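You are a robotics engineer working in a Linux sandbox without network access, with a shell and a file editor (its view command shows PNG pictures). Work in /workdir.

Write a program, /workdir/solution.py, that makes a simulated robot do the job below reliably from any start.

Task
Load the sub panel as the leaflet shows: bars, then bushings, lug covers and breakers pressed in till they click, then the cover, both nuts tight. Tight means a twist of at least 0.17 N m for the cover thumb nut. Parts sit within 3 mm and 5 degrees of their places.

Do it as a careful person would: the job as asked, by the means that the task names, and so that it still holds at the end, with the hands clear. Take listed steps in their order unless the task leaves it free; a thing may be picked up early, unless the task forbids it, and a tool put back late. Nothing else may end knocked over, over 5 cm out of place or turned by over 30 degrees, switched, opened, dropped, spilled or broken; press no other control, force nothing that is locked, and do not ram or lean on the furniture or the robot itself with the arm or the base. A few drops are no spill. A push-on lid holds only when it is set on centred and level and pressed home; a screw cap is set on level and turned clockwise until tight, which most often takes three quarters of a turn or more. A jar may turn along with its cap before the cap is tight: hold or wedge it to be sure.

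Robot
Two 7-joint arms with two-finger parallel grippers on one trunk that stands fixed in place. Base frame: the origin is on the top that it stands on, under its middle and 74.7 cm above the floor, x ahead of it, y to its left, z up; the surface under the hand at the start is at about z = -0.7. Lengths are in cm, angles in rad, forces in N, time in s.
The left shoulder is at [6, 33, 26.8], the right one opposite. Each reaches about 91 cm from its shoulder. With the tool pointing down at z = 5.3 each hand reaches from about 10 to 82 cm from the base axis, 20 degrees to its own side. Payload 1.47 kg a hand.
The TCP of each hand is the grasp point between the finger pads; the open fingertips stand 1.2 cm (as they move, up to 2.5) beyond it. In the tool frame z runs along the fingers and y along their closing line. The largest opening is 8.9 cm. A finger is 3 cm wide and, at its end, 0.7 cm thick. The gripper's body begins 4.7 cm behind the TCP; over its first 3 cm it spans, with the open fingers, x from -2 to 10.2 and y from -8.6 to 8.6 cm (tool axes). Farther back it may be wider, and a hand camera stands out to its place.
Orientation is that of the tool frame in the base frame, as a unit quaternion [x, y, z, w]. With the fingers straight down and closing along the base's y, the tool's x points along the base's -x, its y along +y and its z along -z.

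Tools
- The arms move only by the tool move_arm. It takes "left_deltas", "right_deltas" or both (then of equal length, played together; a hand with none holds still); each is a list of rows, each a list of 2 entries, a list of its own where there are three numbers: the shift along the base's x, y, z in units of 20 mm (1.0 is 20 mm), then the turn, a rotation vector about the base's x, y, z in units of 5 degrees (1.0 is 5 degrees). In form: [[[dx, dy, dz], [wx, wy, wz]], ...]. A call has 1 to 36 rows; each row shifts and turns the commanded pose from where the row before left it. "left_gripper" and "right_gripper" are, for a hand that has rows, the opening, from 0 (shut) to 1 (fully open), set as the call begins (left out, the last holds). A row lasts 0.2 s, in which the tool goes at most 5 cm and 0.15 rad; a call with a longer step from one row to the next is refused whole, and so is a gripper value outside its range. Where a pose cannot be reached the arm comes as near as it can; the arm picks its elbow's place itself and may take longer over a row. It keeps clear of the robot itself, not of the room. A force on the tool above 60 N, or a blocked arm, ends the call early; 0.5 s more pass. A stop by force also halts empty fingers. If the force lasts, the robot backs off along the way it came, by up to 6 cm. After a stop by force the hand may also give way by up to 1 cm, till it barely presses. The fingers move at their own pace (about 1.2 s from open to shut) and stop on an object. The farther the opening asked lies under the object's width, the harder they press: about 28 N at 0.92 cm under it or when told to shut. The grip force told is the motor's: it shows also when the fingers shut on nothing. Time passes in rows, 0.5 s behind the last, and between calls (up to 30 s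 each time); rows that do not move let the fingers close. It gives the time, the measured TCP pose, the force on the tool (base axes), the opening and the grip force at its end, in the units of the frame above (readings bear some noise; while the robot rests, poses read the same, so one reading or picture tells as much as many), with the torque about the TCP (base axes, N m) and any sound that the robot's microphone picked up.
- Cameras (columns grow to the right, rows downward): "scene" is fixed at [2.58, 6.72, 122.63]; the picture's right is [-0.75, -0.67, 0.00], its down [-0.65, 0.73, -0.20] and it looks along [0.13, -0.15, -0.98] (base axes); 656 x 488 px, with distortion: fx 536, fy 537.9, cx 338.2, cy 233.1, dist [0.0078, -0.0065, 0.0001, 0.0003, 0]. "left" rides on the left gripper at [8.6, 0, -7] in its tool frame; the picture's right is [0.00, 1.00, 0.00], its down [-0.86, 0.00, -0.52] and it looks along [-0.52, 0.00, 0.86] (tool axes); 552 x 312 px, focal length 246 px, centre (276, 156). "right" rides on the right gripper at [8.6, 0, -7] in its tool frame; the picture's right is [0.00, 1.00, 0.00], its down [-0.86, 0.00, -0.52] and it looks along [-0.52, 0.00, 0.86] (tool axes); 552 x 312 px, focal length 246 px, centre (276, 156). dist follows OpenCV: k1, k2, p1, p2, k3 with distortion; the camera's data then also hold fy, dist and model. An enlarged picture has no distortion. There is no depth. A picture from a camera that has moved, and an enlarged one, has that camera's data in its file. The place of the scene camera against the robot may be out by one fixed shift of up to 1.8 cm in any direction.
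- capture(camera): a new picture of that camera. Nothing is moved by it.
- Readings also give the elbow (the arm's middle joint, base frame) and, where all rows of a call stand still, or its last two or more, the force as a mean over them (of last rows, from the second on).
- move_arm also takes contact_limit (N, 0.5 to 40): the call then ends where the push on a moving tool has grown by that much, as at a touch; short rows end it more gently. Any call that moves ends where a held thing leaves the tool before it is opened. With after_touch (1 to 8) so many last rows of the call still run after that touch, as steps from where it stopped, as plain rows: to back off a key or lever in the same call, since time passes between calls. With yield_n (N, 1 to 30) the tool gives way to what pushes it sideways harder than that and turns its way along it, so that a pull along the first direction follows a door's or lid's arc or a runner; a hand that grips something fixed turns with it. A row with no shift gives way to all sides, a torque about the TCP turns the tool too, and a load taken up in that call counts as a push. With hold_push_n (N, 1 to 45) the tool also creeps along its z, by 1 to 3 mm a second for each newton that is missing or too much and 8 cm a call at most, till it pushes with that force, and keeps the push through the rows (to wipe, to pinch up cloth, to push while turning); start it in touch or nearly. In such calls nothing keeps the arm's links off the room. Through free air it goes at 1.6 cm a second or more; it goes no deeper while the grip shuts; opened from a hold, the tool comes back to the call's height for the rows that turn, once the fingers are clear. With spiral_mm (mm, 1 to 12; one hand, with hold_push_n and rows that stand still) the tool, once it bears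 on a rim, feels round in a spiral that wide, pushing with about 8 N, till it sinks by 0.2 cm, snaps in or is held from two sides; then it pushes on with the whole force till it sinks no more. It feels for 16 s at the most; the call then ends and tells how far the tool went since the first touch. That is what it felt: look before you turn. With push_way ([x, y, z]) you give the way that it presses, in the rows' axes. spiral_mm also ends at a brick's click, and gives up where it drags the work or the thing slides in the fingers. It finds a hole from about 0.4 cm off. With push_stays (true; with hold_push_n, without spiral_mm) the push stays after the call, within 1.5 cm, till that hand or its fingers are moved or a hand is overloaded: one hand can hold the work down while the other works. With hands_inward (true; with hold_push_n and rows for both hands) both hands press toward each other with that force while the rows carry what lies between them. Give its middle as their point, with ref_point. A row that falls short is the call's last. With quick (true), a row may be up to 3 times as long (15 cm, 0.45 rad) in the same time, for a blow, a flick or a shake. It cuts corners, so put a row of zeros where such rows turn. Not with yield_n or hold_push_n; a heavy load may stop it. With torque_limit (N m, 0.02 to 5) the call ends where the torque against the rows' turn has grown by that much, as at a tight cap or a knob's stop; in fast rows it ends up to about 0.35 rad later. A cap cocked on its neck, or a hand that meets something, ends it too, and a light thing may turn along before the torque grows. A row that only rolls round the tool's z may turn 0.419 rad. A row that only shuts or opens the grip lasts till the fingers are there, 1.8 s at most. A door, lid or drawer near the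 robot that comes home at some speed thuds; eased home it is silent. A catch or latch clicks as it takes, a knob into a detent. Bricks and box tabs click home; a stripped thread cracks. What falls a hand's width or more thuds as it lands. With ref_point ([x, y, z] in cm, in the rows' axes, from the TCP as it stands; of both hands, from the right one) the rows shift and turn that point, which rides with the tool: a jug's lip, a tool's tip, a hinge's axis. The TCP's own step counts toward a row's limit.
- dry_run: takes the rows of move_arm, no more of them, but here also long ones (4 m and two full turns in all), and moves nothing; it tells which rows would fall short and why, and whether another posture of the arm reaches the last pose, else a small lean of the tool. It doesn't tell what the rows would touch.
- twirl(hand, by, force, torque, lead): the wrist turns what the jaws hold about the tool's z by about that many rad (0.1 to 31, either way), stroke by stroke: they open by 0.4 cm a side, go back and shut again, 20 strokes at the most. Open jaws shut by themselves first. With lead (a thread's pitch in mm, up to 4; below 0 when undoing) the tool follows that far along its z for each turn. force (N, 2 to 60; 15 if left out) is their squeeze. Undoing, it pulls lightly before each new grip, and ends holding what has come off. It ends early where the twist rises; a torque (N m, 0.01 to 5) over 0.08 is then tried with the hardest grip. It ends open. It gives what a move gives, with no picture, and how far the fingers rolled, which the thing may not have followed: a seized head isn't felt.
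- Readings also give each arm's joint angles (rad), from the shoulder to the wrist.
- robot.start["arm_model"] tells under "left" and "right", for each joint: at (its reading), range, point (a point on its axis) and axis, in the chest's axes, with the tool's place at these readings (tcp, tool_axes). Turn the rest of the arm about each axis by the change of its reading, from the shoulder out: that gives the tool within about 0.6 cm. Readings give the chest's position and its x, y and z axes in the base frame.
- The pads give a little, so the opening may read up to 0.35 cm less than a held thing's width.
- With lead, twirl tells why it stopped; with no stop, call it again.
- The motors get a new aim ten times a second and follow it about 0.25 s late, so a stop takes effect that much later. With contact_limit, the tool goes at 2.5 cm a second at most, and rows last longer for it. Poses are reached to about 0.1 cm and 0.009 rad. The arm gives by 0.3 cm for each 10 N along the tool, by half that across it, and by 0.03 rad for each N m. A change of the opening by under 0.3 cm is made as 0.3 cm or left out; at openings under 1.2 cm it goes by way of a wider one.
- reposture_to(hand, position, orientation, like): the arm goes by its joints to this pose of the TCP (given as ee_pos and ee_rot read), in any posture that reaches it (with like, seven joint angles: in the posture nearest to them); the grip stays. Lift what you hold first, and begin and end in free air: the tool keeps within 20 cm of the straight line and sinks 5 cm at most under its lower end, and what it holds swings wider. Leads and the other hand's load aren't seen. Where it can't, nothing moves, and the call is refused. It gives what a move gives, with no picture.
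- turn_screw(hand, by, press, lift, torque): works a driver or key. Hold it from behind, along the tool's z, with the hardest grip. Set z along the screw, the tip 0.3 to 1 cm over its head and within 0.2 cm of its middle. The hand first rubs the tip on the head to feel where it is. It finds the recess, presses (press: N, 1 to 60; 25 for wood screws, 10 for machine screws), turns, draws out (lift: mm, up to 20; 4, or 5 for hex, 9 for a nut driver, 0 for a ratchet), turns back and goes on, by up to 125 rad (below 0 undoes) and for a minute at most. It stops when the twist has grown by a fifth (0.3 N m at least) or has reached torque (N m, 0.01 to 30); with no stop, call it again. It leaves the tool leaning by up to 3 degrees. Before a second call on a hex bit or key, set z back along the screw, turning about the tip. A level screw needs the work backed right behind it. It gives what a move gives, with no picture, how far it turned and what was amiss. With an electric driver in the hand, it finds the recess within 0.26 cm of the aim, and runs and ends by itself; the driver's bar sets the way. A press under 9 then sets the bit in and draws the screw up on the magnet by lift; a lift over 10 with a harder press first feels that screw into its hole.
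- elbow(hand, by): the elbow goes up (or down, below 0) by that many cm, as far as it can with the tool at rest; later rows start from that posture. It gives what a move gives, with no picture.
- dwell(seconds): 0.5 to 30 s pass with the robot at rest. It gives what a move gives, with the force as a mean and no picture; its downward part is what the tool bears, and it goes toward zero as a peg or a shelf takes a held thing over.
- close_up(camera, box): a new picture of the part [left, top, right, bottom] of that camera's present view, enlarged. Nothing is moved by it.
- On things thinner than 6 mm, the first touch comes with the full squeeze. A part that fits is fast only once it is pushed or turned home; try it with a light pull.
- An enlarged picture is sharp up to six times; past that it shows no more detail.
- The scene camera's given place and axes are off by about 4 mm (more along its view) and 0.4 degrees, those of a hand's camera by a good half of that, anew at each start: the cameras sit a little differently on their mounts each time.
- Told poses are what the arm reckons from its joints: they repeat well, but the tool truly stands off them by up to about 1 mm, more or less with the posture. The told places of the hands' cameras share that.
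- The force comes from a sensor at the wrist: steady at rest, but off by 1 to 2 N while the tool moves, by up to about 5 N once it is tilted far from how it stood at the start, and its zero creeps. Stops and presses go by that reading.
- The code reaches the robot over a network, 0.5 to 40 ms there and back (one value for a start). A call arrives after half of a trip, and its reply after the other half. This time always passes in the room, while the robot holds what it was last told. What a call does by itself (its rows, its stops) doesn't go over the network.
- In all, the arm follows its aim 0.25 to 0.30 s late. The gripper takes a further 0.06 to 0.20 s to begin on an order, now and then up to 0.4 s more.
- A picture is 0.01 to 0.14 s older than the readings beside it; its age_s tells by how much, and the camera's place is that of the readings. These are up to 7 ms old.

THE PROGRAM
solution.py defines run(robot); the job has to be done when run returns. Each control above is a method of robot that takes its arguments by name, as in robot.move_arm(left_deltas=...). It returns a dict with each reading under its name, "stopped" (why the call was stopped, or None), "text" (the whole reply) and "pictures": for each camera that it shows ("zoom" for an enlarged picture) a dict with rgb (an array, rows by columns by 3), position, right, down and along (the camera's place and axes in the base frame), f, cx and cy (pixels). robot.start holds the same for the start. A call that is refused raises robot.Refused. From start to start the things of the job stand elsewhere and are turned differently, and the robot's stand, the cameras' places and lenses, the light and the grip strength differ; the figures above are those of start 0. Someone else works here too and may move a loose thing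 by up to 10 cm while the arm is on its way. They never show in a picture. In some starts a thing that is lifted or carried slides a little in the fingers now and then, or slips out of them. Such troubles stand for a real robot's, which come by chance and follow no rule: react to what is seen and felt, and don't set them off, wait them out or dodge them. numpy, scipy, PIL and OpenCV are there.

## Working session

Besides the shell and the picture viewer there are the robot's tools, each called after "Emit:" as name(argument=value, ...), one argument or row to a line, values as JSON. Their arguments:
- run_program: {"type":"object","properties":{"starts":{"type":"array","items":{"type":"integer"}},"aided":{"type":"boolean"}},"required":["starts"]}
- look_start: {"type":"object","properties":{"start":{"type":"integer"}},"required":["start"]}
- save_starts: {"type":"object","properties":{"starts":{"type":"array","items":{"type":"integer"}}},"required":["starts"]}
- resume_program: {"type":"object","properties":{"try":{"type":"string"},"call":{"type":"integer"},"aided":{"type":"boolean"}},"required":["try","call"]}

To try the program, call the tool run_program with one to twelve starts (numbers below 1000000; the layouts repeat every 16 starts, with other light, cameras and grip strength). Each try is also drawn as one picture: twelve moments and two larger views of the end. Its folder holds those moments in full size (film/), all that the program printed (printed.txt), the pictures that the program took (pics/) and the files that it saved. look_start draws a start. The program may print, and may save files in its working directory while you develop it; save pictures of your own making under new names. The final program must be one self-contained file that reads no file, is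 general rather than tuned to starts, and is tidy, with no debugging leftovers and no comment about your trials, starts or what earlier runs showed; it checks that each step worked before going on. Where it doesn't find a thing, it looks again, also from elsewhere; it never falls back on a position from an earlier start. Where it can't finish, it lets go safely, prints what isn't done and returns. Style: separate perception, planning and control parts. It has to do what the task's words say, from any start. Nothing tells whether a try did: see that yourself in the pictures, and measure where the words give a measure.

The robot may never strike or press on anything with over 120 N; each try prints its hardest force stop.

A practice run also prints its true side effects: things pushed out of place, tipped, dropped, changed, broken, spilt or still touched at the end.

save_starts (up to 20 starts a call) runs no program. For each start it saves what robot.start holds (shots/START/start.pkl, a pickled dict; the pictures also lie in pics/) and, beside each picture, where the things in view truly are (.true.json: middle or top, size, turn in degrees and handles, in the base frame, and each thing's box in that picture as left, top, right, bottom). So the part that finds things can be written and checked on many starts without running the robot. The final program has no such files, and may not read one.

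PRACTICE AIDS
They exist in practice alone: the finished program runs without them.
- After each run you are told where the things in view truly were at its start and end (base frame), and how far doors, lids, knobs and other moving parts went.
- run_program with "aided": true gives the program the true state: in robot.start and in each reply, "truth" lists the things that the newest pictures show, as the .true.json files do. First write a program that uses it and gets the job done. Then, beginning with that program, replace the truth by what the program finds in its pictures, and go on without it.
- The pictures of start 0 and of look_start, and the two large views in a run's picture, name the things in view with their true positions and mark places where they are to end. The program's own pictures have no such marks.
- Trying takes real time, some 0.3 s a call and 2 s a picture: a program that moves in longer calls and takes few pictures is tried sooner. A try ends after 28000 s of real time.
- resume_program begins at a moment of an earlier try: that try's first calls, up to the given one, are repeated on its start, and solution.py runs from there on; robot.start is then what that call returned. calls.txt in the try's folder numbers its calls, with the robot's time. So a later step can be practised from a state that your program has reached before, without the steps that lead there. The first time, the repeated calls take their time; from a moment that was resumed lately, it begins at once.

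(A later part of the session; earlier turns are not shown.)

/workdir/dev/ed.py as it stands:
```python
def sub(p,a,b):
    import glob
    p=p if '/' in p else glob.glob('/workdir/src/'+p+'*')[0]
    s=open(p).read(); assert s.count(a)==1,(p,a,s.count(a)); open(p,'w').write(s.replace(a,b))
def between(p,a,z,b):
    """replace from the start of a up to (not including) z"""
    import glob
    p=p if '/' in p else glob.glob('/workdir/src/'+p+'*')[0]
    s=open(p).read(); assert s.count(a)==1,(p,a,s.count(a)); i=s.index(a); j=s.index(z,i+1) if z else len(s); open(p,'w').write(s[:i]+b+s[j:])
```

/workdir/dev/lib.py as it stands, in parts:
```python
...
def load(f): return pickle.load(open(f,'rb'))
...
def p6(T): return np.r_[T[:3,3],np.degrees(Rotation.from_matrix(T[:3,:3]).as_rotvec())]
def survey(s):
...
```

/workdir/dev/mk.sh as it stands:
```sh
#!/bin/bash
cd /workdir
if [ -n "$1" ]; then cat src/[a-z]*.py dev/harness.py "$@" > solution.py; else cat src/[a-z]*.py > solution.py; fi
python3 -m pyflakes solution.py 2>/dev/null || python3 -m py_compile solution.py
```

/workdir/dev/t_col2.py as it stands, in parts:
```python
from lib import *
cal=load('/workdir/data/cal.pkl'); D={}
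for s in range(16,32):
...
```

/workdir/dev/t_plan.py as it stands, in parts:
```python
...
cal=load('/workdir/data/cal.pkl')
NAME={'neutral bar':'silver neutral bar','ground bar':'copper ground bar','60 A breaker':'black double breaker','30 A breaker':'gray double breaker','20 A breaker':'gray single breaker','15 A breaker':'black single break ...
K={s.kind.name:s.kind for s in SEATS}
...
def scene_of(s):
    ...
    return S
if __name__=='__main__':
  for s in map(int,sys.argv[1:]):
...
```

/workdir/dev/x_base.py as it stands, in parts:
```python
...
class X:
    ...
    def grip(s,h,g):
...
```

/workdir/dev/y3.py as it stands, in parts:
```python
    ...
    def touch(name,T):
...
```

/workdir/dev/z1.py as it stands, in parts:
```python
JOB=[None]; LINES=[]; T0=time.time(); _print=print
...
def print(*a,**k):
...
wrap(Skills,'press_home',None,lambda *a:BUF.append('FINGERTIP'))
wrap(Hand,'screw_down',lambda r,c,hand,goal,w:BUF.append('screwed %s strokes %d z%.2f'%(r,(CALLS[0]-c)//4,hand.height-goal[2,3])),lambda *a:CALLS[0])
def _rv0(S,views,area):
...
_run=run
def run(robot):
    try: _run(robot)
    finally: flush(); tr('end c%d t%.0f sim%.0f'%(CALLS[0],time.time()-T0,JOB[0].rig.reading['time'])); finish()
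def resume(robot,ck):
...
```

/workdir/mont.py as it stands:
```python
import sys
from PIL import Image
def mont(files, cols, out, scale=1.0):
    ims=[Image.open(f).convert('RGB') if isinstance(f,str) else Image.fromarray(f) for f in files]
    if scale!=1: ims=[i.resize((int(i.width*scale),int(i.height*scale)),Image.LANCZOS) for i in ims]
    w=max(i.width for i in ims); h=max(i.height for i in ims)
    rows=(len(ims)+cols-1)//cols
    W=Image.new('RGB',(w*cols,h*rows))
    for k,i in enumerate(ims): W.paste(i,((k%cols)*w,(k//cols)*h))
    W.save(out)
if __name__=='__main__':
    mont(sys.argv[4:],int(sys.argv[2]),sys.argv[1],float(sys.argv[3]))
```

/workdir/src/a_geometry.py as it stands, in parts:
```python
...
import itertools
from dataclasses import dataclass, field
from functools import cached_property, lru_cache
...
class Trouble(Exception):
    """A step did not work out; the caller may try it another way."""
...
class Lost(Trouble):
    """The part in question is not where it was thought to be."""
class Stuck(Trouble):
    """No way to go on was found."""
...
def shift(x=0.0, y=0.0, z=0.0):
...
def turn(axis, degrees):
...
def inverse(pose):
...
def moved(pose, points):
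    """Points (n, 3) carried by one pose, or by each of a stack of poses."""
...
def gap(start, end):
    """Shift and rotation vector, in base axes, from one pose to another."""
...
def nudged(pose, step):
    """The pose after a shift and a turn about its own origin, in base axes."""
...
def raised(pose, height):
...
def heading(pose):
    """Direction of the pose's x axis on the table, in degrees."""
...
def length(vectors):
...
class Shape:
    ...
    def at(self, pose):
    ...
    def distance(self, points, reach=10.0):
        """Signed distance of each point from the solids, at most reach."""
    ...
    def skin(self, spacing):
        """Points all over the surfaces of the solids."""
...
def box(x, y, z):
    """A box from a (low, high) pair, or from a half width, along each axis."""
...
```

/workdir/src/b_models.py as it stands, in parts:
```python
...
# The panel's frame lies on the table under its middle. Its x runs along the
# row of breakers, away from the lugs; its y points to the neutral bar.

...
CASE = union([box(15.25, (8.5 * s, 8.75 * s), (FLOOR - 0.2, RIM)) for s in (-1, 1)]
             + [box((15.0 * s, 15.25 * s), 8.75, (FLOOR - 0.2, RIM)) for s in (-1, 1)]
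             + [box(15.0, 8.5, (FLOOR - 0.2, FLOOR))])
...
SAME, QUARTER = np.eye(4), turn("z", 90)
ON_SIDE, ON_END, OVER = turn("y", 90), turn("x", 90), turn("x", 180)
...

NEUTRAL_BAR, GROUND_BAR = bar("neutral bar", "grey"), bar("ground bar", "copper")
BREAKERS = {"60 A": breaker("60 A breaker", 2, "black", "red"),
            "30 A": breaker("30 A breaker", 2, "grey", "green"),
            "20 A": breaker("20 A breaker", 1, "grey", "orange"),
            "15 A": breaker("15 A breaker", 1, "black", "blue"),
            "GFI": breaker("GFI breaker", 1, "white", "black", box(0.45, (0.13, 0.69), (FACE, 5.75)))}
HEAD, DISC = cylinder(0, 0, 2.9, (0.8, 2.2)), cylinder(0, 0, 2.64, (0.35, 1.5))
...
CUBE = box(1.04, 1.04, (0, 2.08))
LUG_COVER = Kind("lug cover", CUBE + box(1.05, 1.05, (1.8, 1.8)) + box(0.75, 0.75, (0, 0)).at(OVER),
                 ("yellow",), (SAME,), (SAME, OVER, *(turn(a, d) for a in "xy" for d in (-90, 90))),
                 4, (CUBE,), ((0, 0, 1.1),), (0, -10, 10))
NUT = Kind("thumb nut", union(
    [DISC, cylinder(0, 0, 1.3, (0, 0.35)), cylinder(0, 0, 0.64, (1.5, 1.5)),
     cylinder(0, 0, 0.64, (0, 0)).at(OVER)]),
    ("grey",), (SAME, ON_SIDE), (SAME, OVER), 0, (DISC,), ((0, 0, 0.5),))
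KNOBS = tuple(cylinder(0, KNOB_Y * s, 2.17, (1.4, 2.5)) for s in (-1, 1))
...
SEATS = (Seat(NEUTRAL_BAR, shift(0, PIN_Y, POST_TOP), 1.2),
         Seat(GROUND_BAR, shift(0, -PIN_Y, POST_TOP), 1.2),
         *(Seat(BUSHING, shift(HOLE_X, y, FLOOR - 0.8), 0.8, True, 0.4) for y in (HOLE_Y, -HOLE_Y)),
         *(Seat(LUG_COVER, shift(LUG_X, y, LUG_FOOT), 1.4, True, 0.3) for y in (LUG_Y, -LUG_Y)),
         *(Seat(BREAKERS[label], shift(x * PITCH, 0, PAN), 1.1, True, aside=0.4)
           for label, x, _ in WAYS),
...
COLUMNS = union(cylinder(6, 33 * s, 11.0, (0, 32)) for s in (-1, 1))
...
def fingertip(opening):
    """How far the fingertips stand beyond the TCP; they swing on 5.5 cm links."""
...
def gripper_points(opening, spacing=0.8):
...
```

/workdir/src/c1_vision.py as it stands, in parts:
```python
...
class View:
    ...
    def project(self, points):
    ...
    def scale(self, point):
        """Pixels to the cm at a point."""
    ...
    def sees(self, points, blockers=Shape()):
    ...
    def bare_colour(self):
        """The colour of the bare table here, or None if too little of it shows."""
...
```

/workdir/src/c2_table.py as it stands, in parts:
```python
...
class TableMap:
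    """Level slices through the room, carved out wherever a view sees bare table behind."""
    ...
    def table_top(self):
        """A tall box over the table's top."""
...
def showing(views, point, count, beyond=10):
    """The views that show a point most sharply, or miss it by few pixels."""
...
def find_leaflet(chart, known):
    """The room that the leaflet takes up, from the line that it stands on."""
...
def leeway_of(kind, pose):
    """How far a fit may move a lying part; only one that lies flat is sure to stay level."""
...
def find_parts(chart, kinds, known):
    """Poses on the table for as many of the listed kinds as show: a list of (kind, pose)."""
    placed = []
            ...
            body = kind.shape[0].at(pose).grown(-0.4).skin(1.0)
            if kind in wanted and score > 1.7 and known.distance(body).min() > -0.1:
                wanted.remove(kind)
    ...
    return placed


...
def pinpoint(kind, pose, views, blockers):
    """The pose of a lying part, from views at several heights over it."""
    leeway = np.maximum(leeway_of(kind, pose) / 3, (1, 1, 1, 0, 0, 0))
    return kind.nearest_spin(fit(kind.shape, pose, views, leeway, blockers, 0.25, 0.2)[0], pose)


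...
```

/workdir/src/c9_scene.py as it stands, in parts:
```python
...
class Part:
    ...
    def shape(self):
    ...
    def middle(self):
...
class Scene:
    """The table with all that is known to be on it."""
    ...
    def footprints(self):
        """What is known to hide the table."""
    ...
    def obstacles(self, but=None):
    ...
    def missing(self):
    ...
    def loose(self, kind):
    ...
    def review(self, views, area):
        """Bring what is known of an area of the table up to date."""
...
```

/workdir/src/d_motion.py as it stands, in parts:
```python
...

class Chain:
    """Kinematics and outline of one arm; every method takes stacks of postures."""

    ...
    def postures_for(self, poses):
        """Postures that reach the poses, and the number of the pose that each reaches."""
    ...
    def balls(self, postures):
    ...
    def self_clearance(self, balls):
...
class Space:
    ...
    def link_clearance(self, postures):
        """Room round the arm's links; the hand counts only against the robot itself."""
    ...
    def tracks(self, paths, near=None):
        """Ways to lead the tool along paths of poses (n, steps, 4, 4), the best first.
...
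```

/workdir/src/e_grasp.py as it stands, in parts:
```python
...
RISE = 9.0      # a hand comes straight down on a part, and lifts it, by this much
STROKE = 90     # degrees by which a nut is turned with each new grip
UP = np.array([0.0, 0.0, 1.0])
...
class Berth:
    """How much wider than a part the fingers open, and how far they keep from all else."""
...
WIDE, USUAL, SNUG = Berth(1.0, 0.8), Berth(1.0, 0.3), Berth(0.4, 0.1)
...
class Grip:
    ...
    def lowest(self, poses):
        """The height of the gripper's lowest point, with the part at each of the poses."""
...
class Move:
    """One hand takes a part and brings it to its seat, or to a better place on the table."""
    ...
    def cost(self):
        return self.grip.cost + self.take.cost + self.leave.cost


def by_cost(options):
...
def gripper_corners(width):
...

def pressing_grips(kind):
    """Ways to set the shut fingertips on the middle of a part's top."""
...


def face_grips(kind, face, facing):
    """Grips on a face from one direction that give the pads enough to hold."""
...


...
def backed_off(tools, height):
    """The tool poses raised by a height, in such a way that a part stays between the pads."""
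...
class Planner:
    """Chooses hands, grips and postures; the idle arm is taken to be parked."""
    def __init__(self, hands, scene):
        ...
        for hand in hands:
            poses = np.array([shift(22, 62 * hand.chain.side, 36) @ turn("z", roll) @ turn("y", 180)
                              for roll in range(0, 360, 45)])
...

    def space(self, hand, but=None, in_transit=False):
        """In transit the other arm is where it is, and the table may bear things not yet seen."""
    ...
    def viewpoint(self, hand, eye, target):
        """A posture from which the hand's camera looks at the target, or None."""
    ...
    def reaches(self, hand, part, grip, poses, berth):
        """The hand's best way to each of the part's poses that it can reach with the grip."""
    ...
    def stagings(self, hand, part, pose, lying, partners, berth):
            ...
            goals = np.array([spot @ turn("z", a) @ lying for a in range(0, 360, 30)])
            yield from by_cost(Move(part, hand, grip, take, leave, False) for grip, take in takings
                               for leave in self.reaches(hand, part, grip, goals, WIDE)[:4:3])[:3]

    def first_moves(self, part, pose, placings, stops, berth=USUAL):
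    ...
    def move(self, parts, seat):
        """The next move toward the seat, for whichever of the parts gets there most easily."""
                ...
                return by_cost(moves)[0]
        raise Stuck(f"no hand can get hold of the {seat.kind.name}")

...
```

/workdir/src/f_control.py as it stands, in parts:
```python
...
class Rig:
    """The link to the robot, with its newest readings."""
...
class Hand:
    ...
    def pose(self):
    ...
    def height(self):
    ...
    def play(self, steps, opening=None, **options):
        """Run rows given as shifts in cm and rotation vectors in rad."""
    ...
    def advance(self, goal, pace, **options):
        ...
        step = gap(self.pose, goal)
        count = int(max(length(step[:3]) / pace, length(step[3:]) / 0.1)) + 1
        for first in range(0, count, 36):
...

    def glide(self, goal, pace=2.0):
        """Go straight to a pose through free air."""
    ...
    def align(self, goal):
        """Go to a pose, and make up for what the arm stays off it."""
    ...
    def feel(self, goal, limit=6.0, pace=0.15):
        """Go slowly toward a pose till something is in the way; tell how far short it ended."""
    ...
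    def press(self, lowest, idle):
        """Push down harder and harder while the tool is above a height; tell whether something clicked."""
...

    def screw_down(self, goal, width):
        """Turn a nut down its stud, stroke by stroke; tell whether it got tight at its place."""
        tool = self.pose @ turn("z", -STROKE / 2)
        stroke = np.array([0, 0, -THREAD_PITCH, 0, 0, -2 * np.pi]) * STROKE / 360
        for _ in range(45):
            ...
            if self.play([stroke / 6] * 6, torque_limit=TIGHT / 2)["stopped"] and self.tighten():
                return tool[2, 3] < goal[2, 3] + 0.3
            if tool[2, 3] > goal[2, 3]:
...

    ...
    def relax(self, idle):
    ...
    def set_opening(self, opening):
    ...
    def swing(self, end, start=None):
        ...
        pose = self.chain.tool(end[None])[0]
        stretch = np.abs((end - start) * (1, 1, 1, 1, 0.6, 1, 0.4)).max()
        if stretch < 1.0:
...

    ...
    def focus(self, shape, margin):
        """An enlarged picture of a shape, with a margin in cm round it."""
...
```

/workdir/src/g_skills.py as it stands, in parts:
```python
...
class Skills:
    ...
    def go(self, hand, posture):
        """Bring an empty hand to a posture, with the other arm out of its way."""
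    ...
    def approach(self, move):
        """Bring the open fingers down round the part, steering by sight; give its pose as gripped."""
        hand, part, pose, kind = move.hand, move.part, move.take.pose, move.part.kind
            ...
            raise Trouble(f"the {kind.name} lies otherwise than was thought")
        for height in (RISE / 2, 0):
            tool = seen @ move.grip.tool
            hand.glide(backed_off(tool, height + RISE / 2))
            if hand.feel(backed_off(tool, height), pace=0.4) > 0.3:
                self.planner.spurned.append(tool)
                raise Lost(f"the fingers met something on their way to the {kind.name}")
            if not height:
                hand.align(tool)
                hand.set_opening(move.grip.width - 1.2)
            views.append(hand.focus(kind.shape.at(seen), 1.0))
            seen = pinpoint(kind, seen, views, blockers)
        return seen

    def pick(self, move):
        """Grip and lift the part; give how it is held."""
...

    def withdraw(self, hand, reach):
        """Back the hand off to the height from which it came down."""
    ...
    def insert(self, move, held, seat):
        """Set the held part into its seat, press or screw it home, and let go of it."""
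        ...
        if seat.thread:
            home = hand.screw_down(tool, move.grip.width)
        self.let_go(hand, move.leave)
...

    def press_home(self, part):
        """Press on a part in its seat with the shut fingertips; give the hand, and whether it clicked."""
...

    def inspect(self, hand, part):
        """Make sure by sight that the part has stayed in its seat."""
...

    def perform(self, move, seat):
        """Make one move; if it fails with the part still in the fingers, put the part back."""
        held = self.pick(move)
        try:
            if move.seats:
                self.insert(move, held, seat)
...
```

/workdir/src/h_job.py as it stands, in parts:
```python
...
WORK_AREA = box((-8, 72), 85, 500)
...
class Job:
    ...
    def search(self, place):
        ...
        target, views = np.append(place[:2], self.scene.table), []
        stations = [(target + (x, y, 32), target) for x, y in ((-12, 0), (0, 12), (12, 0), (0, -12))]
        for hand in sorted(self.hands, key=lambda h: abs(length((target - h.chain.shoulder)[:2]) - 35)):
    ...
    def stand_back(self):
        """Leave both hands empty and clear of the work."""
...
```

```bash
cd /workdir && python3 - <<'E'
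import sys; sys.path.insert(0,'dev')
from ed import *
between('b_','# How paints show','@dataclass(frozen=True, eq=False)\nclass Kind','''# How paints show: hue in degrees, saturation, and the log of their lightness against the table.
PAINTS = {"black": (0, 0, -0.8), "grey": (0, 0, 0.2), "white": (0, 0, 0.65),
          "copper": (21, 0.68, 0.1), "yellow": (43, 0.84, 0.55), "red": (4, 0.74, -0.2),
          "orange": (21, 0.73, 0.2), "blue": (222, 0.65, -0.15), "green": (128, 0.44, -0.5)}


''')
between('c1','        colours, wanted = self.colours(points)','        return np.exp(-off','''        hue, saturation, lightness = PAINTS[paint]
        colours = self.colours(points)
        balanced = np.float32(colours / np.exp(np.insert(self.lens.grey, 1, 0)))
        hues, saturations, _ = cv2.cvtColor(balanced[None], cv2.COLOR_RGB2HSV)[0].T
        chroma = saturations * np.exp(1j * np.radians(hues - hue))
        off = np.hypot((chroma.real - saturation) / (0.11 + 0.12 * saturation), chroma.imag / 0.11)
        if self.bare_colour is not None:
            light = np.log((colours.max(1) + 1) / self.bare_colour[1])
            off = np.hypot(off, (np.maximum(light, -0.8) - lightness) / 0.5)
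''')
E
cat > dev/t_det.py <<'E'
from lib import *
import lib
cal=load('/workdir/data/cal.pkl')
NAME={'neutral bar':'silver neutral bar','ground bar':'copper ground bar','60 A breaker':'black double breaker','30 A breaker':'gray double breaker','20 A breaker':'gray single breaker','15 A breaker':'black single breaker','GFI breaker':'white single breaker','bushing':'black cable bushing','lug cover':'yellow lug cover','thumb nut':'cover thumb nut','cover':'gray panel cover'}
_s=sightings; SIGHT=[]
def sightings(*a):
    f=_s(*a); SIGHT.extend(f); return f
lib.sightings=sightings
def report(S,tr):
    err=[];bad=[]
    for p in S.parts:
        c=[t for t in tr if t['name']==NAME[p.kind.name]]
        if p.seated or not c: continue
        t=min(c,key=lambda t:length(t['centre']-p.middle)); d=p.middle-t['centre']; err.append(d)
        tilt=np.degrees(np.arccos(np.clip(p.pose[2,2],-1,1)))
        if length(d)>0.35 or abs(tilt-t['tilt'])>2: bad.append((p.kind.name,d.round(2),round(tilt),t['tilt']))
    fs=[(round(x[0],2),p.kind.name) for p in S.parts for x in SIGHT if x[2] is p.pose]
    rej=[(round(x[0],2),x[1].name) for x in SIGHT if not any(length((x[2]@x[1].middle)[:2,3]-p.middle[:2])<1 and p.kind is x[1] for p in S.parts)]
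    SIGHT.clear()
    return 'miss',[k.name for k in S.missing()],bad,'min',min(fs,default=0),'rej',sorted(rej)[::-1][:2],'strays',len(S.strays.poses)
if __name__=='__main__':
  for s in map(int,sys.argv[1:]):
    if s==27: continue
    V,fx,tr=survey(s); P,f=cal[s]
    for h in fx: fx[h].fix=f[h]
    t0=time.time(); S=Scene(P[2,3],None,P)
    chart=TableMap(V,S.table,box((-12,90),110,500),0.5); S.top=chart.table_top(); S.fixtures=find_leaflet(chart,S.footprints())
    S.review(V,WORK_AREA)
    print(s,*report(S,tr),'t%.0f'%(time.time()-t0),flush=True)
E
(python3 dev/t_det.py 16 17 18 19 20 21 22 23 > /tmp/a.txt 2>&1 &) ; python3 dev/t_det.py 24 25 26 28 29 30 31 > /tmp/b.txt 2>&1; sleep 20; cat /tmp/a.txt /tmp/b.txt
```

```text
16 miss [] [] min (np.float64(2.32), 'bushing') rej [(np.float64(2.52), 'GFI breaker'), (np.float64(2.06), 'neutral bar')] strays 6 t23
17 miss [] [] min (np.float64(2.21), 'bushing') rej [(np.float64(2.56), 'GFI breaker'), (np.float64(2.14), 'ground bar')] strays 11 t26
18 miss [] [] min (np.float64(2.31), 'bushing') rej [(np.float64(2.56), '20 A breaker'), (np.float64(2.14), 'neutral bar')] strays 5 t25
19 miss [] [] min (np.float64(2.4), 'bushing') rej [(np.float64(2.07), 'ground bar'), (np.float64(1.78), '20 A breaker')] strays 3 t24
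20 miss ['thumb nut'] [] min (np.float64(2.43), 'bushing') rej [(np.float64(2.48), 'GFI breaker'), (np.float64(2.43), '20 A breaker')] strays 7 t23
21 miss [] [] min (np.float64(2.36), 'thumb nut') rej [(np.float64(2.57), '20 A breaker'), (np.float64(2.45), 'GFI breaker')] strays 10 t23
22 miss [] [] min (np.float64(2.44), 'bushing') rej [(np.float64(2.51), 'GFI breaker'), (np.float64(1.84), 'neutral bar')] strays 8 t23
23 miss [] [] min (np.float64(2.46), 'lug cover') rej [(np.float64(2.62), '20 A breaker'), (np.float64(2.25), 'neutral bar')] strays 3 t22
24 miss [] [('cover', array([0.12, 0.05, 0.73]), 7, 5)] min (np.float64(2.29), '15 A breaker') rej [(np.float64(2.51), 'GFI breaker'), (np.float64(2.46), '20 A breaker')] strays 10 t23
25 miss [] [] min (np.float64(2.34), 'bushing') rej [(np.float64(2.49), '20 A breaker'), (np.float64(2.06), 'neutral bar')] strays 12 t26
26 miss ['ground bar'] [] min (np.float64(2.29), '15 A breaker') rej [(np.float64(2.43), 'GFI breaker'), (np.float64(1.99), 'neutral bar')] strays 4 t27
28 miss [] [] min (np.float64(2.53), 'bushing') rej [(np.float64(2.5), 'GFI breaker'), (np.float64(2.48), '20 A breaker')] strays 5 t26
29 miss [] [('cover', array([ 0.03,  0.03, -1.24]), 5, 0)] min (np.float64(2.36), 'bushing') rej [(np.float64(2.58), 'GFI breaker'), (np.float64(2.21), 'neutral bar')] strays 5 t23
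30 miss [] [('lug cover', array([-0.35,  0.1 ,  0.04]), 0, 0)] min (np.float64(2.19), 'lug cover') rej [(np.float64(2.48), '20 A breaker'), (np.float64(2.08), 'neutral bar')] strays 5 t24
31 miss ['bushing'] [] min (np.float64(2.31), '60 A breaker') rej [(np.float64(2.49), '20 A breaker'), (np.float64(2.46), 'GFI breaker')] strays 6 t22
```

```bash
cd /workdir && grep -l "left the tool" runs/*/log.txt; python3 dev/lg.py 039_start17 right 638 647 | cut -c1-200; python3 dev/lg.py 039_start17 right 741 747| cut -c1-200;  python3 dev/lg.py 039_start17 right 782 788| cut -c1-200;  python3 dev/lg.py 039_start17 right 975 981| cut -c1-200
```

```text
runs/013_start16/log.txt
runs/039_start17/log.txt
638 move_arm {contact_limit: 8.0} [38.49,-51.69,2.45] F [1.5,-0.3,2.3] T [0.25,0.04,-0.12] 8.64 0.1
639 move_arm {contact_limit: 8.0} [38.4,-51.71,2.53] F [1.8,0.1,2.1] T [0.19,0.08,-0.14] 8.64 0.0
640 move_arm {contact_limit: 8.0} [38.41,-51.71,2.53] F [1.8,0.1,2.1] T [0.2,0.08,-0.15] 8.64 0.2
641 move_arm {right_gripper: 0.7184684684684683} [38.43,-51.68,2.55] F [2.0,-0.3,2.3] T [0.22,0.05,-0.16] 7.6 27.5
642 close_up {camera: right, }  F  T   
643 move_arm {contact_limit: 12.0} [38.41,-51.71,4.54] F [1.4,-0.2,0.6] T [0.2,0.06,-0.13] 7.6 28.2
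644 move_arm {} [38.4,-51.67,11.47] F [1.4,-0.2,0.9] T [0.2,0.06,-0.13] 7.6 28.1
645 reposture_to {hand: right, } [29.82,-48.11,13.89] F [0.6,0.9,-0.6] T [-0.12,0.07,0.09] 7.6 28.4
646 reposture_to {hand: right, } [31.93,-46.61,20.95] F [-0.6,0.0,0.5] T [-0.03,-0.06,-0.06] 6.36 0.3 heard: thud stopped (right hand): the held thing left the tool; the commanded pose is now the meas
647 reposture_to {hand: right, } [27.11,-46.63,23.32] F [0.8,0.7,0.5] T [-0.08,0.12,0.03] 6.31 0.1
741 move_arm {right_gripper: 0.7184684684684683} [41.47,-6.37,3.74] F [1.3,0.5,1.2] T [0.05,0.13,0.03] 7.6 27.9
742 close_up {camera: right, }  F  T   
743 move_arm {contact_limit: 12.0} [41.42,-6.38,5.84] F [0.7,0.6,-1.8] T [-0.07,0.12,0.04] 7.6 28.4
744 move_arm {} [41.36,-6.44,12.82] F [0.9,0.3,-1.7] T [-0.03,0.15,0.03] 7.6 28.0
745 reposture_to {hand: right, } [44.03,-29.85,13.25] F [0.8,0.6,-1.6] T [-0.08,0.13,0.04] 7.6 28.1
746 reposture_to {hand: right, } [34.21,-47.9,12.93] F [0.6,0.6,0.7] T [-0.08,0.09,0.05] 6.44 0.0 stopped (right hand): the held thing left the tool; the commanded pose is now the measured stopped RAI
747 reposture_to {hand: right, } [28.94,-46.01,23.15] F [0.9,0.0,0.6] T [0.03,0.14,-0.02] 6.44 0.0
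782 move_arm {contact_limit: 12.0} [34.66,-46.51,5.47] F [0.3,-0.9,-2.1] T [0.15,0.09,0.07] 7.6 27.5
783 move_arm {} [34.69,-46.57,12.62] F [0.7,-1.0,-1.8] T [0.15,0.15,0.05] 7.6 27.6
784 reposture_to {hand: right, } [34.69,-46.57,12.62] F [0.7,-1.0,-1.8] T [0.15,0.15,0.05] 7.6 27.6 stopped RAISED reposture_to was refused: it found no way there; nothing moved
785 reposture_to {hand: right, } [34.69,-46.57,12.62] F [0.7,-1.0,-1.8] T [0.15,0.15,0.05] 7.6 27.6 stopped RAISED reposture_to was refused: it found no way there; nothing moved
786 reposture_to {hand: right, } [39.07,-54.05,14.52] F [0.8,-1.3,-0.9] T [0.23,0.21,0.03] 7.6 28.6
787 reposture_to {hand: right, } [40.34,-61.16,15.94] F [0.8,-0.8,-1.2] T [0.22,0.18,-0.02] 7.6 27.5
788 reposture_to {hand: right, } [39.0,-66.57,16.24] F [1.0,-1.3,1.1] T [0.25,0.18,-0.04] 6.4 0.1 heard: thud stopped (right hand): the held thing left the tool; the commanded pose is now the measured
975 move_arm {contact_limit: 8.0} [35.9,-36.0,2.24] F [0.4,-0.6,0.6] T [0.13,0.11,0.05] 8.64 0.0
976 move_arm {contact_limit: 8.0} [35.87,-35.89,2.22] F [0.8,-0.6,0.7] T [0.13,0.17,0.04] 8.64 0.1
977 move_arm {right_gripper: 0.7184684684684683} [35.87,-35.9,2.24] F [0.8,-0.4,0.5] T [0.08,0.16,0.03] 7.6 27.8
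978 close_up {camera: right, }  F  T   
979 move_arm {contact_limit: 12.0} [35.89,-35.92,4.19] F [0.4,-0.8,-0.2] T [0.16,0.14,0.05] 7.6 27.5
980 move_arm {} [35.85,-35.9,11.35] F [0.8,-0.1,0.0] T [0.09,0.2,0.0] 7.6 27.9
981 reposture_to {hand: right, } [35.48,-54.47,26.47] F [1.4,-0.5,1.6] T [0.23,0.22,-0.09] 6.31 0.1 heard: thud stopped (right hand): the held thing left the tool; the commanded pose is now the measur
```

```bash
cd /workdir && python3 - <<'E'
import sys; sys.path.insert(0,'dev')
from ed import *
sub('e_','''        return self.grip.cost + self.take.cost + self.leave.cost
''','''        way = length((self.take.posture - self.leave.posture) * SWEEP)
        return self.grip.cost + self.take.cost + self.leave.cost + way
''')
sub('d_','''class Chain:
''','''SWEEP = np.array([1, 1, 1, 1, 0.6, 1, 0.4])     # how much each joint's motion counts


class Chain:
''')
sub('f_','(1, 1, 1, 1, 0.6, 1, 0.4)','SWEEP')
sub('e_','''            yield from by_cost(Move(part, hand, grip, take, leave, False) for grip, take in takings
                               for leave in self.reaches(hand, part, grip, goals, WIDE)[:4:3])[:3]
''','''            moves = by_cost(Move(part, hand, grip, take, leave, False) for grip, take in takings
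                            for leave in self.reaches(hand, part, grip, goals, WIDE))
            yield from moves[:9:3]
''')
sub('e_','shift(22, 62 * hand.chain.side, 36)','shift(8, 66 * hand.chain.side, 36)')
between('g_','''        for height in (RISE / 2, 0):''','    def pick(','''        for height in (RISE / 2, 0):
            tool = seen @ move.grip.tool
            hand.glide(backed_off(tool, height + RISE / 2))
            if hand.feel(backed_off(tool, height), pace=0.4) > 0.3:
                self.planner.spurned.append(tool)
                raise Lost(f"the fingers met something on their way to the {kind.name}")
            views.append(hand.focus(kind.shape.at(seen), 1.0))
            seen = pinpoint(kind, seen, views, blockers)
        hand.align(seen @ move.grip.tool)
        hand.set_opening(move.grip.width - 1.2)
        return pinpoint(kind, seen, [hand.focus(kind.shape.at(seen), 1.0)], blockers)

''')
sub('g_','''"""Bring the open fingers down round the part, steering by sight; give its pose as gripped."""''','''"""Bring the fingers down round the part by sight, and shut them; give its pose as gripped."""''')
sub('c2','''    """The pose of a lying part, from views at several heights over it."""
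    leeway = np.maximum(leeway_of(kind, pose) / 3, (1, 1, 1, 0, 0, 0))
''','''    """The exact pose of a lying part; it takes more than one view to tell its height."""
    leeway = np.append((1, 1, len(views) > 1), leeway_of(kind, pose)[3:] / 3)
''')
sub('g_','home = hand.screw_down(tool, move.grip.width)','home = hand.screw_down(goal @ move.grip.tool, seat.thread, move.grip.width)')
sub('f_','''    def screw_down(self, goal, width):
        """Turn a nut down its stud, stroke by stroke; tell whether it got tight at its place."""
        tool = self.pose @ turn("z", -STROKE / 2)
''','''    def screw_down(self, goal, thread, width):
        """Turn a nut down its stud, stroke by stroke; tell whether it got tight at its place."""
        tool = raised(goal, thread) @ turn("z", -STROKE / 2)
''')
sub('f_','return tool[2, 3] < goal[2, 3] + 0.3','return tool[2, 3] < goal[2, 3] + thread / 2')
sub('f_','length(step[3:]) / 0.1))','length(step[3:]) / 0.14))')
sub('c2','score > 1.7','score > 1.9')
sub('h_','[(target + (x, y, 32), target) for','[(target + (x, y, 32), target + (y / 3, x / 3, 0)) for')
E
cat > dev/q.py <<'E'
from t_plan import *
S=scene_of(18); rig=Rig(R); pl=Planner(list(rig.hands.values()),S)
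for h in pl.hands: print(pl.parked[h])
for seat in SEATS[:13]:
    p=S.loose(seat.kind)[0]; p.pose=S.panel@seat.pose; p.seated=True
nut=min(S.loose(NUT),key=lambda p:length((inverse(S.panel)@p.pose)[:2,3]-(-12.3,-10)))
print(nut.middle,(inverse(S.panel)@nut.pose)[:3,3],S.panel[:3,3])
P=S.panel.copy(); P[:3,3]=nut.pose[:3,3]; res=[]
near=(S.obstacles(nut)+COLUMNS).near(nut.middle,25)
pts=gripper_points(3.0,0.35); rng=np.random.default_rng(0)
for yaw in range(0,360,10):
  for pitch in (-30,-20,-15,-10,-5,0,5,10,15,20,30):
    for aside in (-1.6,-1.4,-1.0,-0.7,0,0.7,1.0,1.4,1.6):
        T=P@turn('z',yaw)@shift(z=1.2)@turn('y',180+pitch)@shift(aside,0,-fingertip(2.64))
        T=T@shift(z=(moved(T,gripper_corners(2.64))[:,2].min()-P[2,3]-0.15)/np.cos(np.radians(pitch)))
        depth=fingertip(2.64)-(inverse(T)@P@shift(z=1.5))[2,3]
        if depth<0.3: continue
        if near.distance(moved(T,pts[::9]),1).min()<0: continue
        d=near.distance(moved(T,pts),1).min()
        if d>0: res.append((round(float(d),2),yaw,pitch,aside,round(float(depth),2),[bool(pl.space(h,nut).tracks(np.array([[backed_off(T,9),T]]))) for h in pl.hands]))
for r in sorted(res)[::-1][:25]: print(r)
E
python3 dev/q.py; python3 - <<'E'
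import json,glob
for f in glob.glob('/workdir/shots/2/pics/*scene*.true.json'):
    d=json.load(open(f)); d=d if isinstance(d,list) else d.get('things',d)
    print([(t['centre']) for t in d if 'nut' in t['name']])
E
```

```text
[-1.511 -0.491  0.     2.125  0.     1.508  0.06 ]
[-1.51  -0.492  0.     2.125 -0.     1.508 -1.51 ]
[18.3   26.7    0.164] [-12.331 -10.059   0.   ] [29.139 15.048 -0.586]
[[18.3, 26.7, 0.2]]
```

```bash
cd /workdir && cat > dev/q.py <<'E'
from lib import *
cal=load('/workdir/data/cal.pkl'); V,fx,tr=survey(18); P,f=cal[18]
for h in fx: fx[h].fix=f[h]
p=np.array([18.3,26.7,0.5]); sh=(CASE).at(P)
vs=[v for v in showing(V,p,30,-10) if v.sees(p[None],sh)[0]][:4]; ims=[]
for v in vs:
    x,y=v.project(p).astype(int); k=40/v.scale(p); M=np.float32([[k,0,170-k*x],[0,k,170-k*y]])
    ims.append(cv2.warpAffine(v.rgb,M,(340,340),flags=cv2.INTER_CUBIC))
cv2.imwrite('/workdir/pics/a.png',np.hstack(ims)[...,::-1])
E
python3 dev/q.py
```

```text
(no output)
```

View /workdir/pics/a.png

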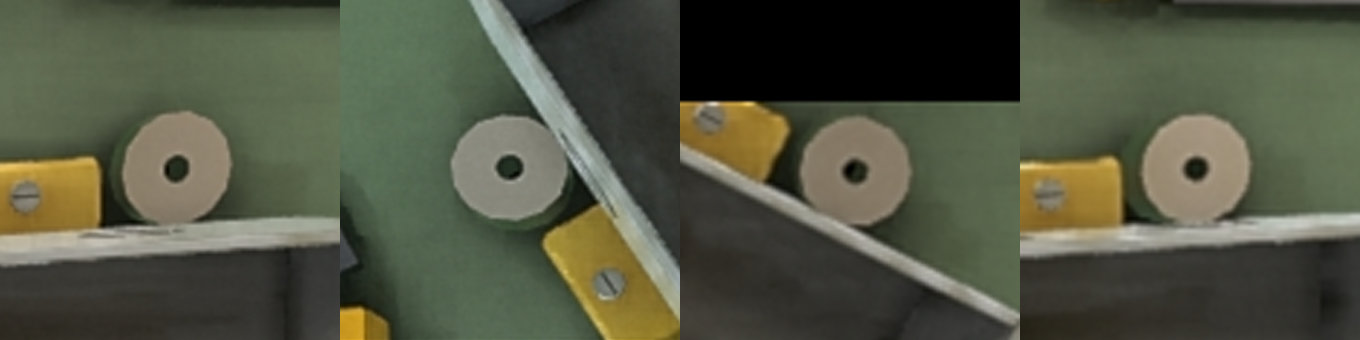

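```bash
cd /workdir && python3 - <<'E'
import sys; sys.path.insert(0,'dev')
from ed import *
between('e_','def pressing_grips(kind):','def face_grips(','''def touch(lean=0, pitch=0, aside=0.0):
    """The shut fingertips, set down on the origin."""
    tool = (turn("y", 180 + pitch) @ turn("x", lean)
            @ shift(aside, -0.6 * np.sign(lean), -fingertip(0)))
    return Grip(tool, 0, abs(lean) / 8 + abs(pitch) / 4 + abs(aside))


PRESSING = [touch(lean) for lean in (0, -8, 8, -15, 15)]
DRAGGING = [touch()] + [touch(0, -pitch * side, aside * side) for side in (-1, 1)
                        for pitch, aside in ((0, 1.2), (7, 1.3), (14, 1.0))]


''')
between('e_','''        raise Stuck(f"no hand can get hold''',None,'''        for part in parts:
            for move in self.drags(part):
                return move
        raise Stuck(f"no hand can get hold of the {seat.kind.name}")

    def touches(self, part, grips):
        """Moves that set a hand's shut fingertips on top of the part, the best first."""
        top = shift(*part.middle[:2], moved(part.pose, part.kind.corners)[:, 2].max())
        poses = np.array([top @ turn("z", heading(self.scene.panel) + a) for a in range(0, 360, 10)])
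        moves = [Move(part, hand, grip, reach, reach, False) for hand in self.hands for grip in grips
                 for reach in self.reaches(hand, part, grip, poses, Berth(0.4, 0.2))]
        return sorted(moves, key=lambda m: m.cost + length(m.take.posture - m.hand.posture))

    def drags(self, part):
        """Moves that draw the part out of a tight place by its top."""
        near = (self.scene.obstacles(part) + COLUMNS).near(part.middle, 20)
        ways = np.array([5 * turn("z", a)[:3, 0] for a in range(0, 360, 15)])
        ways = ways[np.argsort(-near.distance(part.middle + ways + 2 * UP))]
        points = part.shape.skin(0.5)
        for move, way in itertools.product(self.touches(part, DRAGGING)[:6], ways[:12]):
            path = np.array([shift(*way * share) for share in np.linspace(0, 1, 11)])
            room = near.distance(moved(path, points), 1).min(1)
            leaves = (self.reaches(move.hand, part, move.grip, path[::5] @ move.take.pose, SNUG)
                      if room.min() > min(0, room[0]) - 0.05 else [])
            if len(leaves) == 3:
                yield replace(move, leave=replace(move.take, pose=path[-1] @ move.take.pose))


''')
sub('a_','dataclass, field','dataclass, field, replace')
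between('g_','    def press_home(','    def inspect(','''    def touch(self, move):
        """Set the shut fingertips lightly on the part; give the force reading of the free tool."""
        hand, tool = move.hand, move.take.pose @ move.grip.tool
        hand.set_opening(0)
        self.go(hand, move.take.posture)
        hand.glide(backed_off(tool, RISE - 1))
        hand.feel(backed_off(tool, 1.0), pace=0.4)
        idle = hand.force
        if hand.feel(backed_off(tool, -0.4), 4.0) > 1.2:
            self.withdraw(hand, move.take)
            raise Lost(f"the fingertips met something above the {move.part.kind.name}")
        return idle

    def press_home(self, part):
        """Press on a part in its seat; give the hand that did, and whether the part clicked."""
        clicks, moves = self.rig.clicks, self.planner.touches(part, PRESSING)
        if not moves:
            raise Trouble(f"no hand can press on the {part.kind.name}")
        hand, idle = moves[0].hand, self.touch(moves[0])
        home = self.rig.clicks > clicks or hand.press(hand.height - 0.8, idle)
        hand.relax(idle)
        self.withdraw(hand, moves[0].take)
        return hand, home

    def drag(self, move):
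        step = gap(move.take.pose, move.leave.pose)
        self.touch(move)
        move.hand.play([step / 20] * 20, hold_push_n=4, push_way=[0, 0, -1])
        move.part.pose = nudged(move.part.pose, step)
        self.withdraw(move.hand, move.leave)

''')
sub('g_','''    def perform(self, move, seat):
        """Make one move; if it fails with the part still in the fingers, put the part back."""
''','''    def perform(self, move, seat):
        """Make one move; if it fails with the part still in the fingers, put the part back."""
        if move.grip in DRAGGING:
            return self.drag(move)
''')
sub('b_','''"white": (0, 0, 0.65),
''','''"white": (0, 0, 0.65),
          "steel": (35, 0.08, 0.2), ''')
sub('b_','''          "steel": (35, 0.08, 0.2),           "copper": (21, 0.68, 0.1), "yellow": (43, 0.84, 0.55), "red": (4, 0.74, -0.2),
          "orange": (21, 0.73, 0.2), "blue": (222, 0.65, -0.15), "green": (128, 0.44, -0.5)}''','''          "steel": (35, 0.1, 0.2), "copper": (21, 0.68, 0.1), "yellow": (43, 0.84, 0.55),
          "red": (4, 0.74, -0.2), "orange": (21, 0.73, 0.2), "blue": (222, 0.65, -0.15),
          "green": (128, 0.44, -0.5)}''')
sub('b_','''    ("grey",), (SAME, ON_SIDE), (SAME, OVER), 0, (DISC,)''','''    ("steel",), (SAME, ON_SIDE), (SAME, OVER), 0, (DISC,)''')
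sub('/workdir/dev/z1.py','lambda r,c,hand,goal,w:','lambda r,c,hand,goal,*w:')
sub('/workdir/dev/z1.py','''    try: _run(robot)
''','''    try:
        _run(robot); job=JOB[0]; P=job.scene.panel
        for h in job.hands:
            q=job.planner.viewpoint(h,P[:3,3]+(0,0,38),P[:3,3]+(0,0,9)) if P is not None else None
            if q is not None: job.skills.go(h,q); cv2.imwrite('end.png',h.focus(CASE.at(P),2).rgb[...,::-1]); job.stand_back(); break
''')
E
cat > dev/q.py <<'E'
from t_plan import *
S=scene_of(18); rig=Rig(R); pl=Planner(list(rig.hands.values()),S)
for seat in SEATS[:13]:
    p=S.loose(seat.kind)[0]; p.pose=S.panel@seat.pose; p.seated=True
nut=min(S.loose(NUT),key=lambda p:length((inverse(S.panel)@p.pose)[:2,3]-(-12.3,-10)))
t=time.time(); print(len(pl.touches(nut,DRAGGING)),time.time()-t)
m=pl.move([nut],SEATS[14]); print(m.hand.name,DRAGGING.index(m.grip),gap(m.take.pose,m.leave.pose),p6(inverse(S.panel)@m.take.pose@m.grip.tool),time.time()-t)
nut.pose=nudged(nut.pose,gap(m.take.pose,m.leave.pose)); m=pl.move([nut],SEATS[14]); print(m.seats,m.cost,m.grip.width)
E
python3 dev/q.py
```

```text
0 0.06050705909729004Traceback (most recent call last):
  File "/workdir/dev/q.py", line 7, in <module>
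    m=pl.move([nut],SEATS[14]); print(m.hand.name,DRAGGING.index(m.grip),gap(m.take.pose,m.leave.pose),p6(inverse(S.panel)@m.take.pose@m.grip.tool),time.time()-t)
  File "/workdir/src/e_grasp.py", line 295, in move
    raise Stuck(f"no hand can get hold of the {seat.kind.name}")
lib.Stuck: no hand can get hold of the thumb nut
```

```bash
cd /workdir && cat > dev/q2.py <<'E'
from t_plan import *
S=scene_of(18); rig=Rig(R); pl=Planner(list(rig.hands.values()),S)
for seat in SEATS[:13]:
    p=S.loose(seat.kind)[0]; p.pose=S.panel@seat.pose; p.seated=True
part=min(S.loose(NUT),key=lambda p:length((inverse(S.panel)@p.pose)[:2,3]-(-12.3,-10)))
top = shift(*part.middle[:2], moved(part.pose, part.kind.corners)[:, 2].max())
poses = np.array([top @ turn("z", heading(S.panel) + a) for a in (90,270)])
near=S.obstacles(part)+COLUMNS
for g in DRAGGING:
    for T in poses@g.tool:
        pts=gripper_points(0.4,0.35); d=near.distance(moved(T,pts)); print(round(d.min(),2),pts[d.argmin()],moved(inverse(S.panel)@T,pts)[d.argmin()],[bool(pl.space(h,part).tracks(np.array([[backed_off(T,9),T]]))) for h in pl.hands])
E
python3 dev/q2.py
```

```text
-0.09 [-1.4    1.625 -4.872] [-13.956  -8.659   8.799] [True, False]
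-0.09 [ 1.4   -1.625 -4.872] [-13.956  -8.659   8.799] [True, False]
-0.12 [-1.3    2.784 -3.04 ] [-15.115  -7.559   6.968] [True, False]
-0.09 [ 2.6   -2.427 -4.7  ] [-14.758  -8.659   8.628] [True, False]
-0.12 [ 0.7    2.173 -4.449] [-14.504  -8.625   8.252] [False, False]
-0.18 [ -3.5  -5.2 -15. ] [-17.531 -16.947  18.213] [True, False]
-0.12 [ 1.3   1.04 -4.7 ] [-13.371  -8.625   8.488] [True, False]
-1.71 [ -3.5  -5.2 -15. ] [-17.531 -18.641  17.321] [False, False]
-0.09 [-2.6    2.427 -4.7  ] [-14.758  -8.659   8.628] [True, False]
-0.12 [ 1.3   -2.784 -3.04 ] [-15.115  -7.559   6.968] [True, False]
-0.18 [  3.5   5.2 -15. ] [-17.531 -16.947  18.213] [False, False]
-0.12 [-0.7   -2.173 -4.449] [-14.504  -8.625   8.252] [False, False]
-1.71 [  3.5   5.2 -15. ] [-17.531 -18.641  17.321] [False, False]
-0.12 [-1.3  -1.04 -4.7 ] [-13.371  -8.625   8.488] [True, False]
```

```bash
cd /workdir && python3 - <<'E'
import sys; sys.path.insert(0,'dev')
from ed import *
sub('e_','''[touch(0, -pitch * side, aside * side) for side in (-1, 1)
                        for pitch, aside in ((0, 1.2), (7, 1.3), (14, 1.0))]''','''[touch(0, -pitch * side, 1.35 * side) for side in (-1, 1) for pitch in (0, 4, 8, 14)]''')
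E
python3 dev/q.py
```

```text
0 0.1470174789428711Traceback (most recent call last):
  File "/workdir/dev/q.py", line 7, in <module>
    m=pl.move([nut],SEATS[14]); print(m.hand.name,DRAGGING.index(m.grip),gap(m.take.pose,m.leave.pose),p6(inverse(S.panel)@m.take.pose@m.grip.tool),time.time()-t)
  File "/workdir/src/e_grasp.py", line 294, in move
    raise Stuck(f"no hand can get hold of the {seat.kind.name}")
lib.Stuck: no hand can get hold of the thumb nut
```

```bash
cd /workdir && cat >> dev/q2.py <<'E'
print()
for g in DRAGGING[2::4]:
  for T in poses@g.tool:
    for h in pl.hands:
        q,_=h.chain.postures_for(T[None]); sp=pl.space(h,part)
        if len(q): print(h.name,sp.link_clearance(q).round(1),h.chain.self_clearance(h.chain.balls(q)).round(1))
E
python3 dev/q2.py | sed -n '5,6p;13,14p;19,40p'
```

```text
-0.12 [ 0.35  -5.609 -3.817] [-6.722 -8.625  7.66 ] [False, False]
0.33 [ 2.6    4.507 -4.7  ] [-7.825 -9.309  8.697] [False, False]
0.29 [ 9.907  1.3   -7.904] [-13.631 -22.009  11.021] [False, False]
-0.12 [-0.35   5.609 -3.817] [-6.722 -8.625  7.66 ] [False, False]

right [-3.  -3.  -3.  -3.4 -3.  -5.6] [18.9 18.8 18.7 18.1 17.9 15.1]
right [-7.3 -7.3 -7.3 -7.3 -7.3 -7.3] [19.  19.1 18.8 18.6 18.  15.9]
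right [-7.3 -7.3 -7.3 -7.3 -7.3 -7.3] [19.  19.  18.8 18.6 18.  15.9]
right [-3.  -3.  -3.  -3.4 -3.  -5.6] [18.9 18.8 18.7 18.1 17.9 15.2]
```

```bash
cd /workdir && python3 - <<'E'
import sys; sys.path.insert(0,'dev')
from ed import *
between('e_','def touch(','def face_grips(','''def touch(lean, pitch):
    """The shut fingertips, set down with their lowest part on the origin."""
    corner = shift(-1.35 * np.sign(pitch), -0.6 * np.sign(lean), -fingertip(0))
    return Grip(turn("y", 180 + pitch) @ turn("x", lean) @ corner, 0, (abs(lean) + abs(pitch)) / 8)


PRESSING = [touch(lean, 0) for lean in (0, -8, 8, -15, 15)]
DRAGGING = [touch(lean, pitch) for lean in range(-40, 41, 20) for pitch in range(-30, 31, 15)]


''')
E
python3 dev/q.py; python3 - <<'E'
import sys; sys.path.insert(0,'/workdir/dev')
from lib import *
print([round(float(g.lowest(SAME)),2) for g in DRAGGING])
E
```

```text
4 0.17407727241516113
left 18 [-3.536 -3.536  0.     0.     0.     0.   ] [ -12.065  -12.006    3.552 -107.284 -112.383    4.907] 14.639835357666016
True 16.49469049685176 2.64
[-1.83, -1.18, -0.46, -1.18, -1.83, -1.67, -1.01, -0.28, -1.01, -1.67, -1.48, -0.79, -0.06, -0.79, -1.48, -1.67, -1.01, -0.28, -1.01, -1.67, -1.83, -1.18, -0.46, -1.18, -1.83]
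```

```bash
cd /workdir && python3 - <<'E'
import sys; sys.path.insert(0,'dev')
from ed import *
sub('e_','"""The shut fingertips, set down with their lowest part on the origin."""','"""The shut fingertips set down on the origin; a pitched tool keeps to the side it leans to."""')
sub('e_','for pitch in range(-30, 31, 15)]','for pitch in (0, -7, 7, -15, 15, -22, 22)]')
sub('g_','''        hand.feel(backed_off(tool, 1.0), pace=0.4)
        idle = hand.force
        if hand.feel(backed_off(tool, -0.4), 4.0) > 1.2:''','''        clear = 1.0 - move.grip.lowest(SAME)
        hand.feel(backed_off(tool, clear), pace=0.4)
        idle = hand.force
        if hand.feel(backed_off(tool, -0.4), 4.0) > clear + 0.2:''')
E
python3 dev/q.py; dev/mk.sh dev/z1.py
```

```text
10 0.35689401626586914
left 23 [-3.536 -3.536  0.     0.     0.     0.   ] [ -12.354  -11.723    3.803 -121.38  -104.101   10.631] 15.163391828536987
True 16.49469049685176 2.64
```

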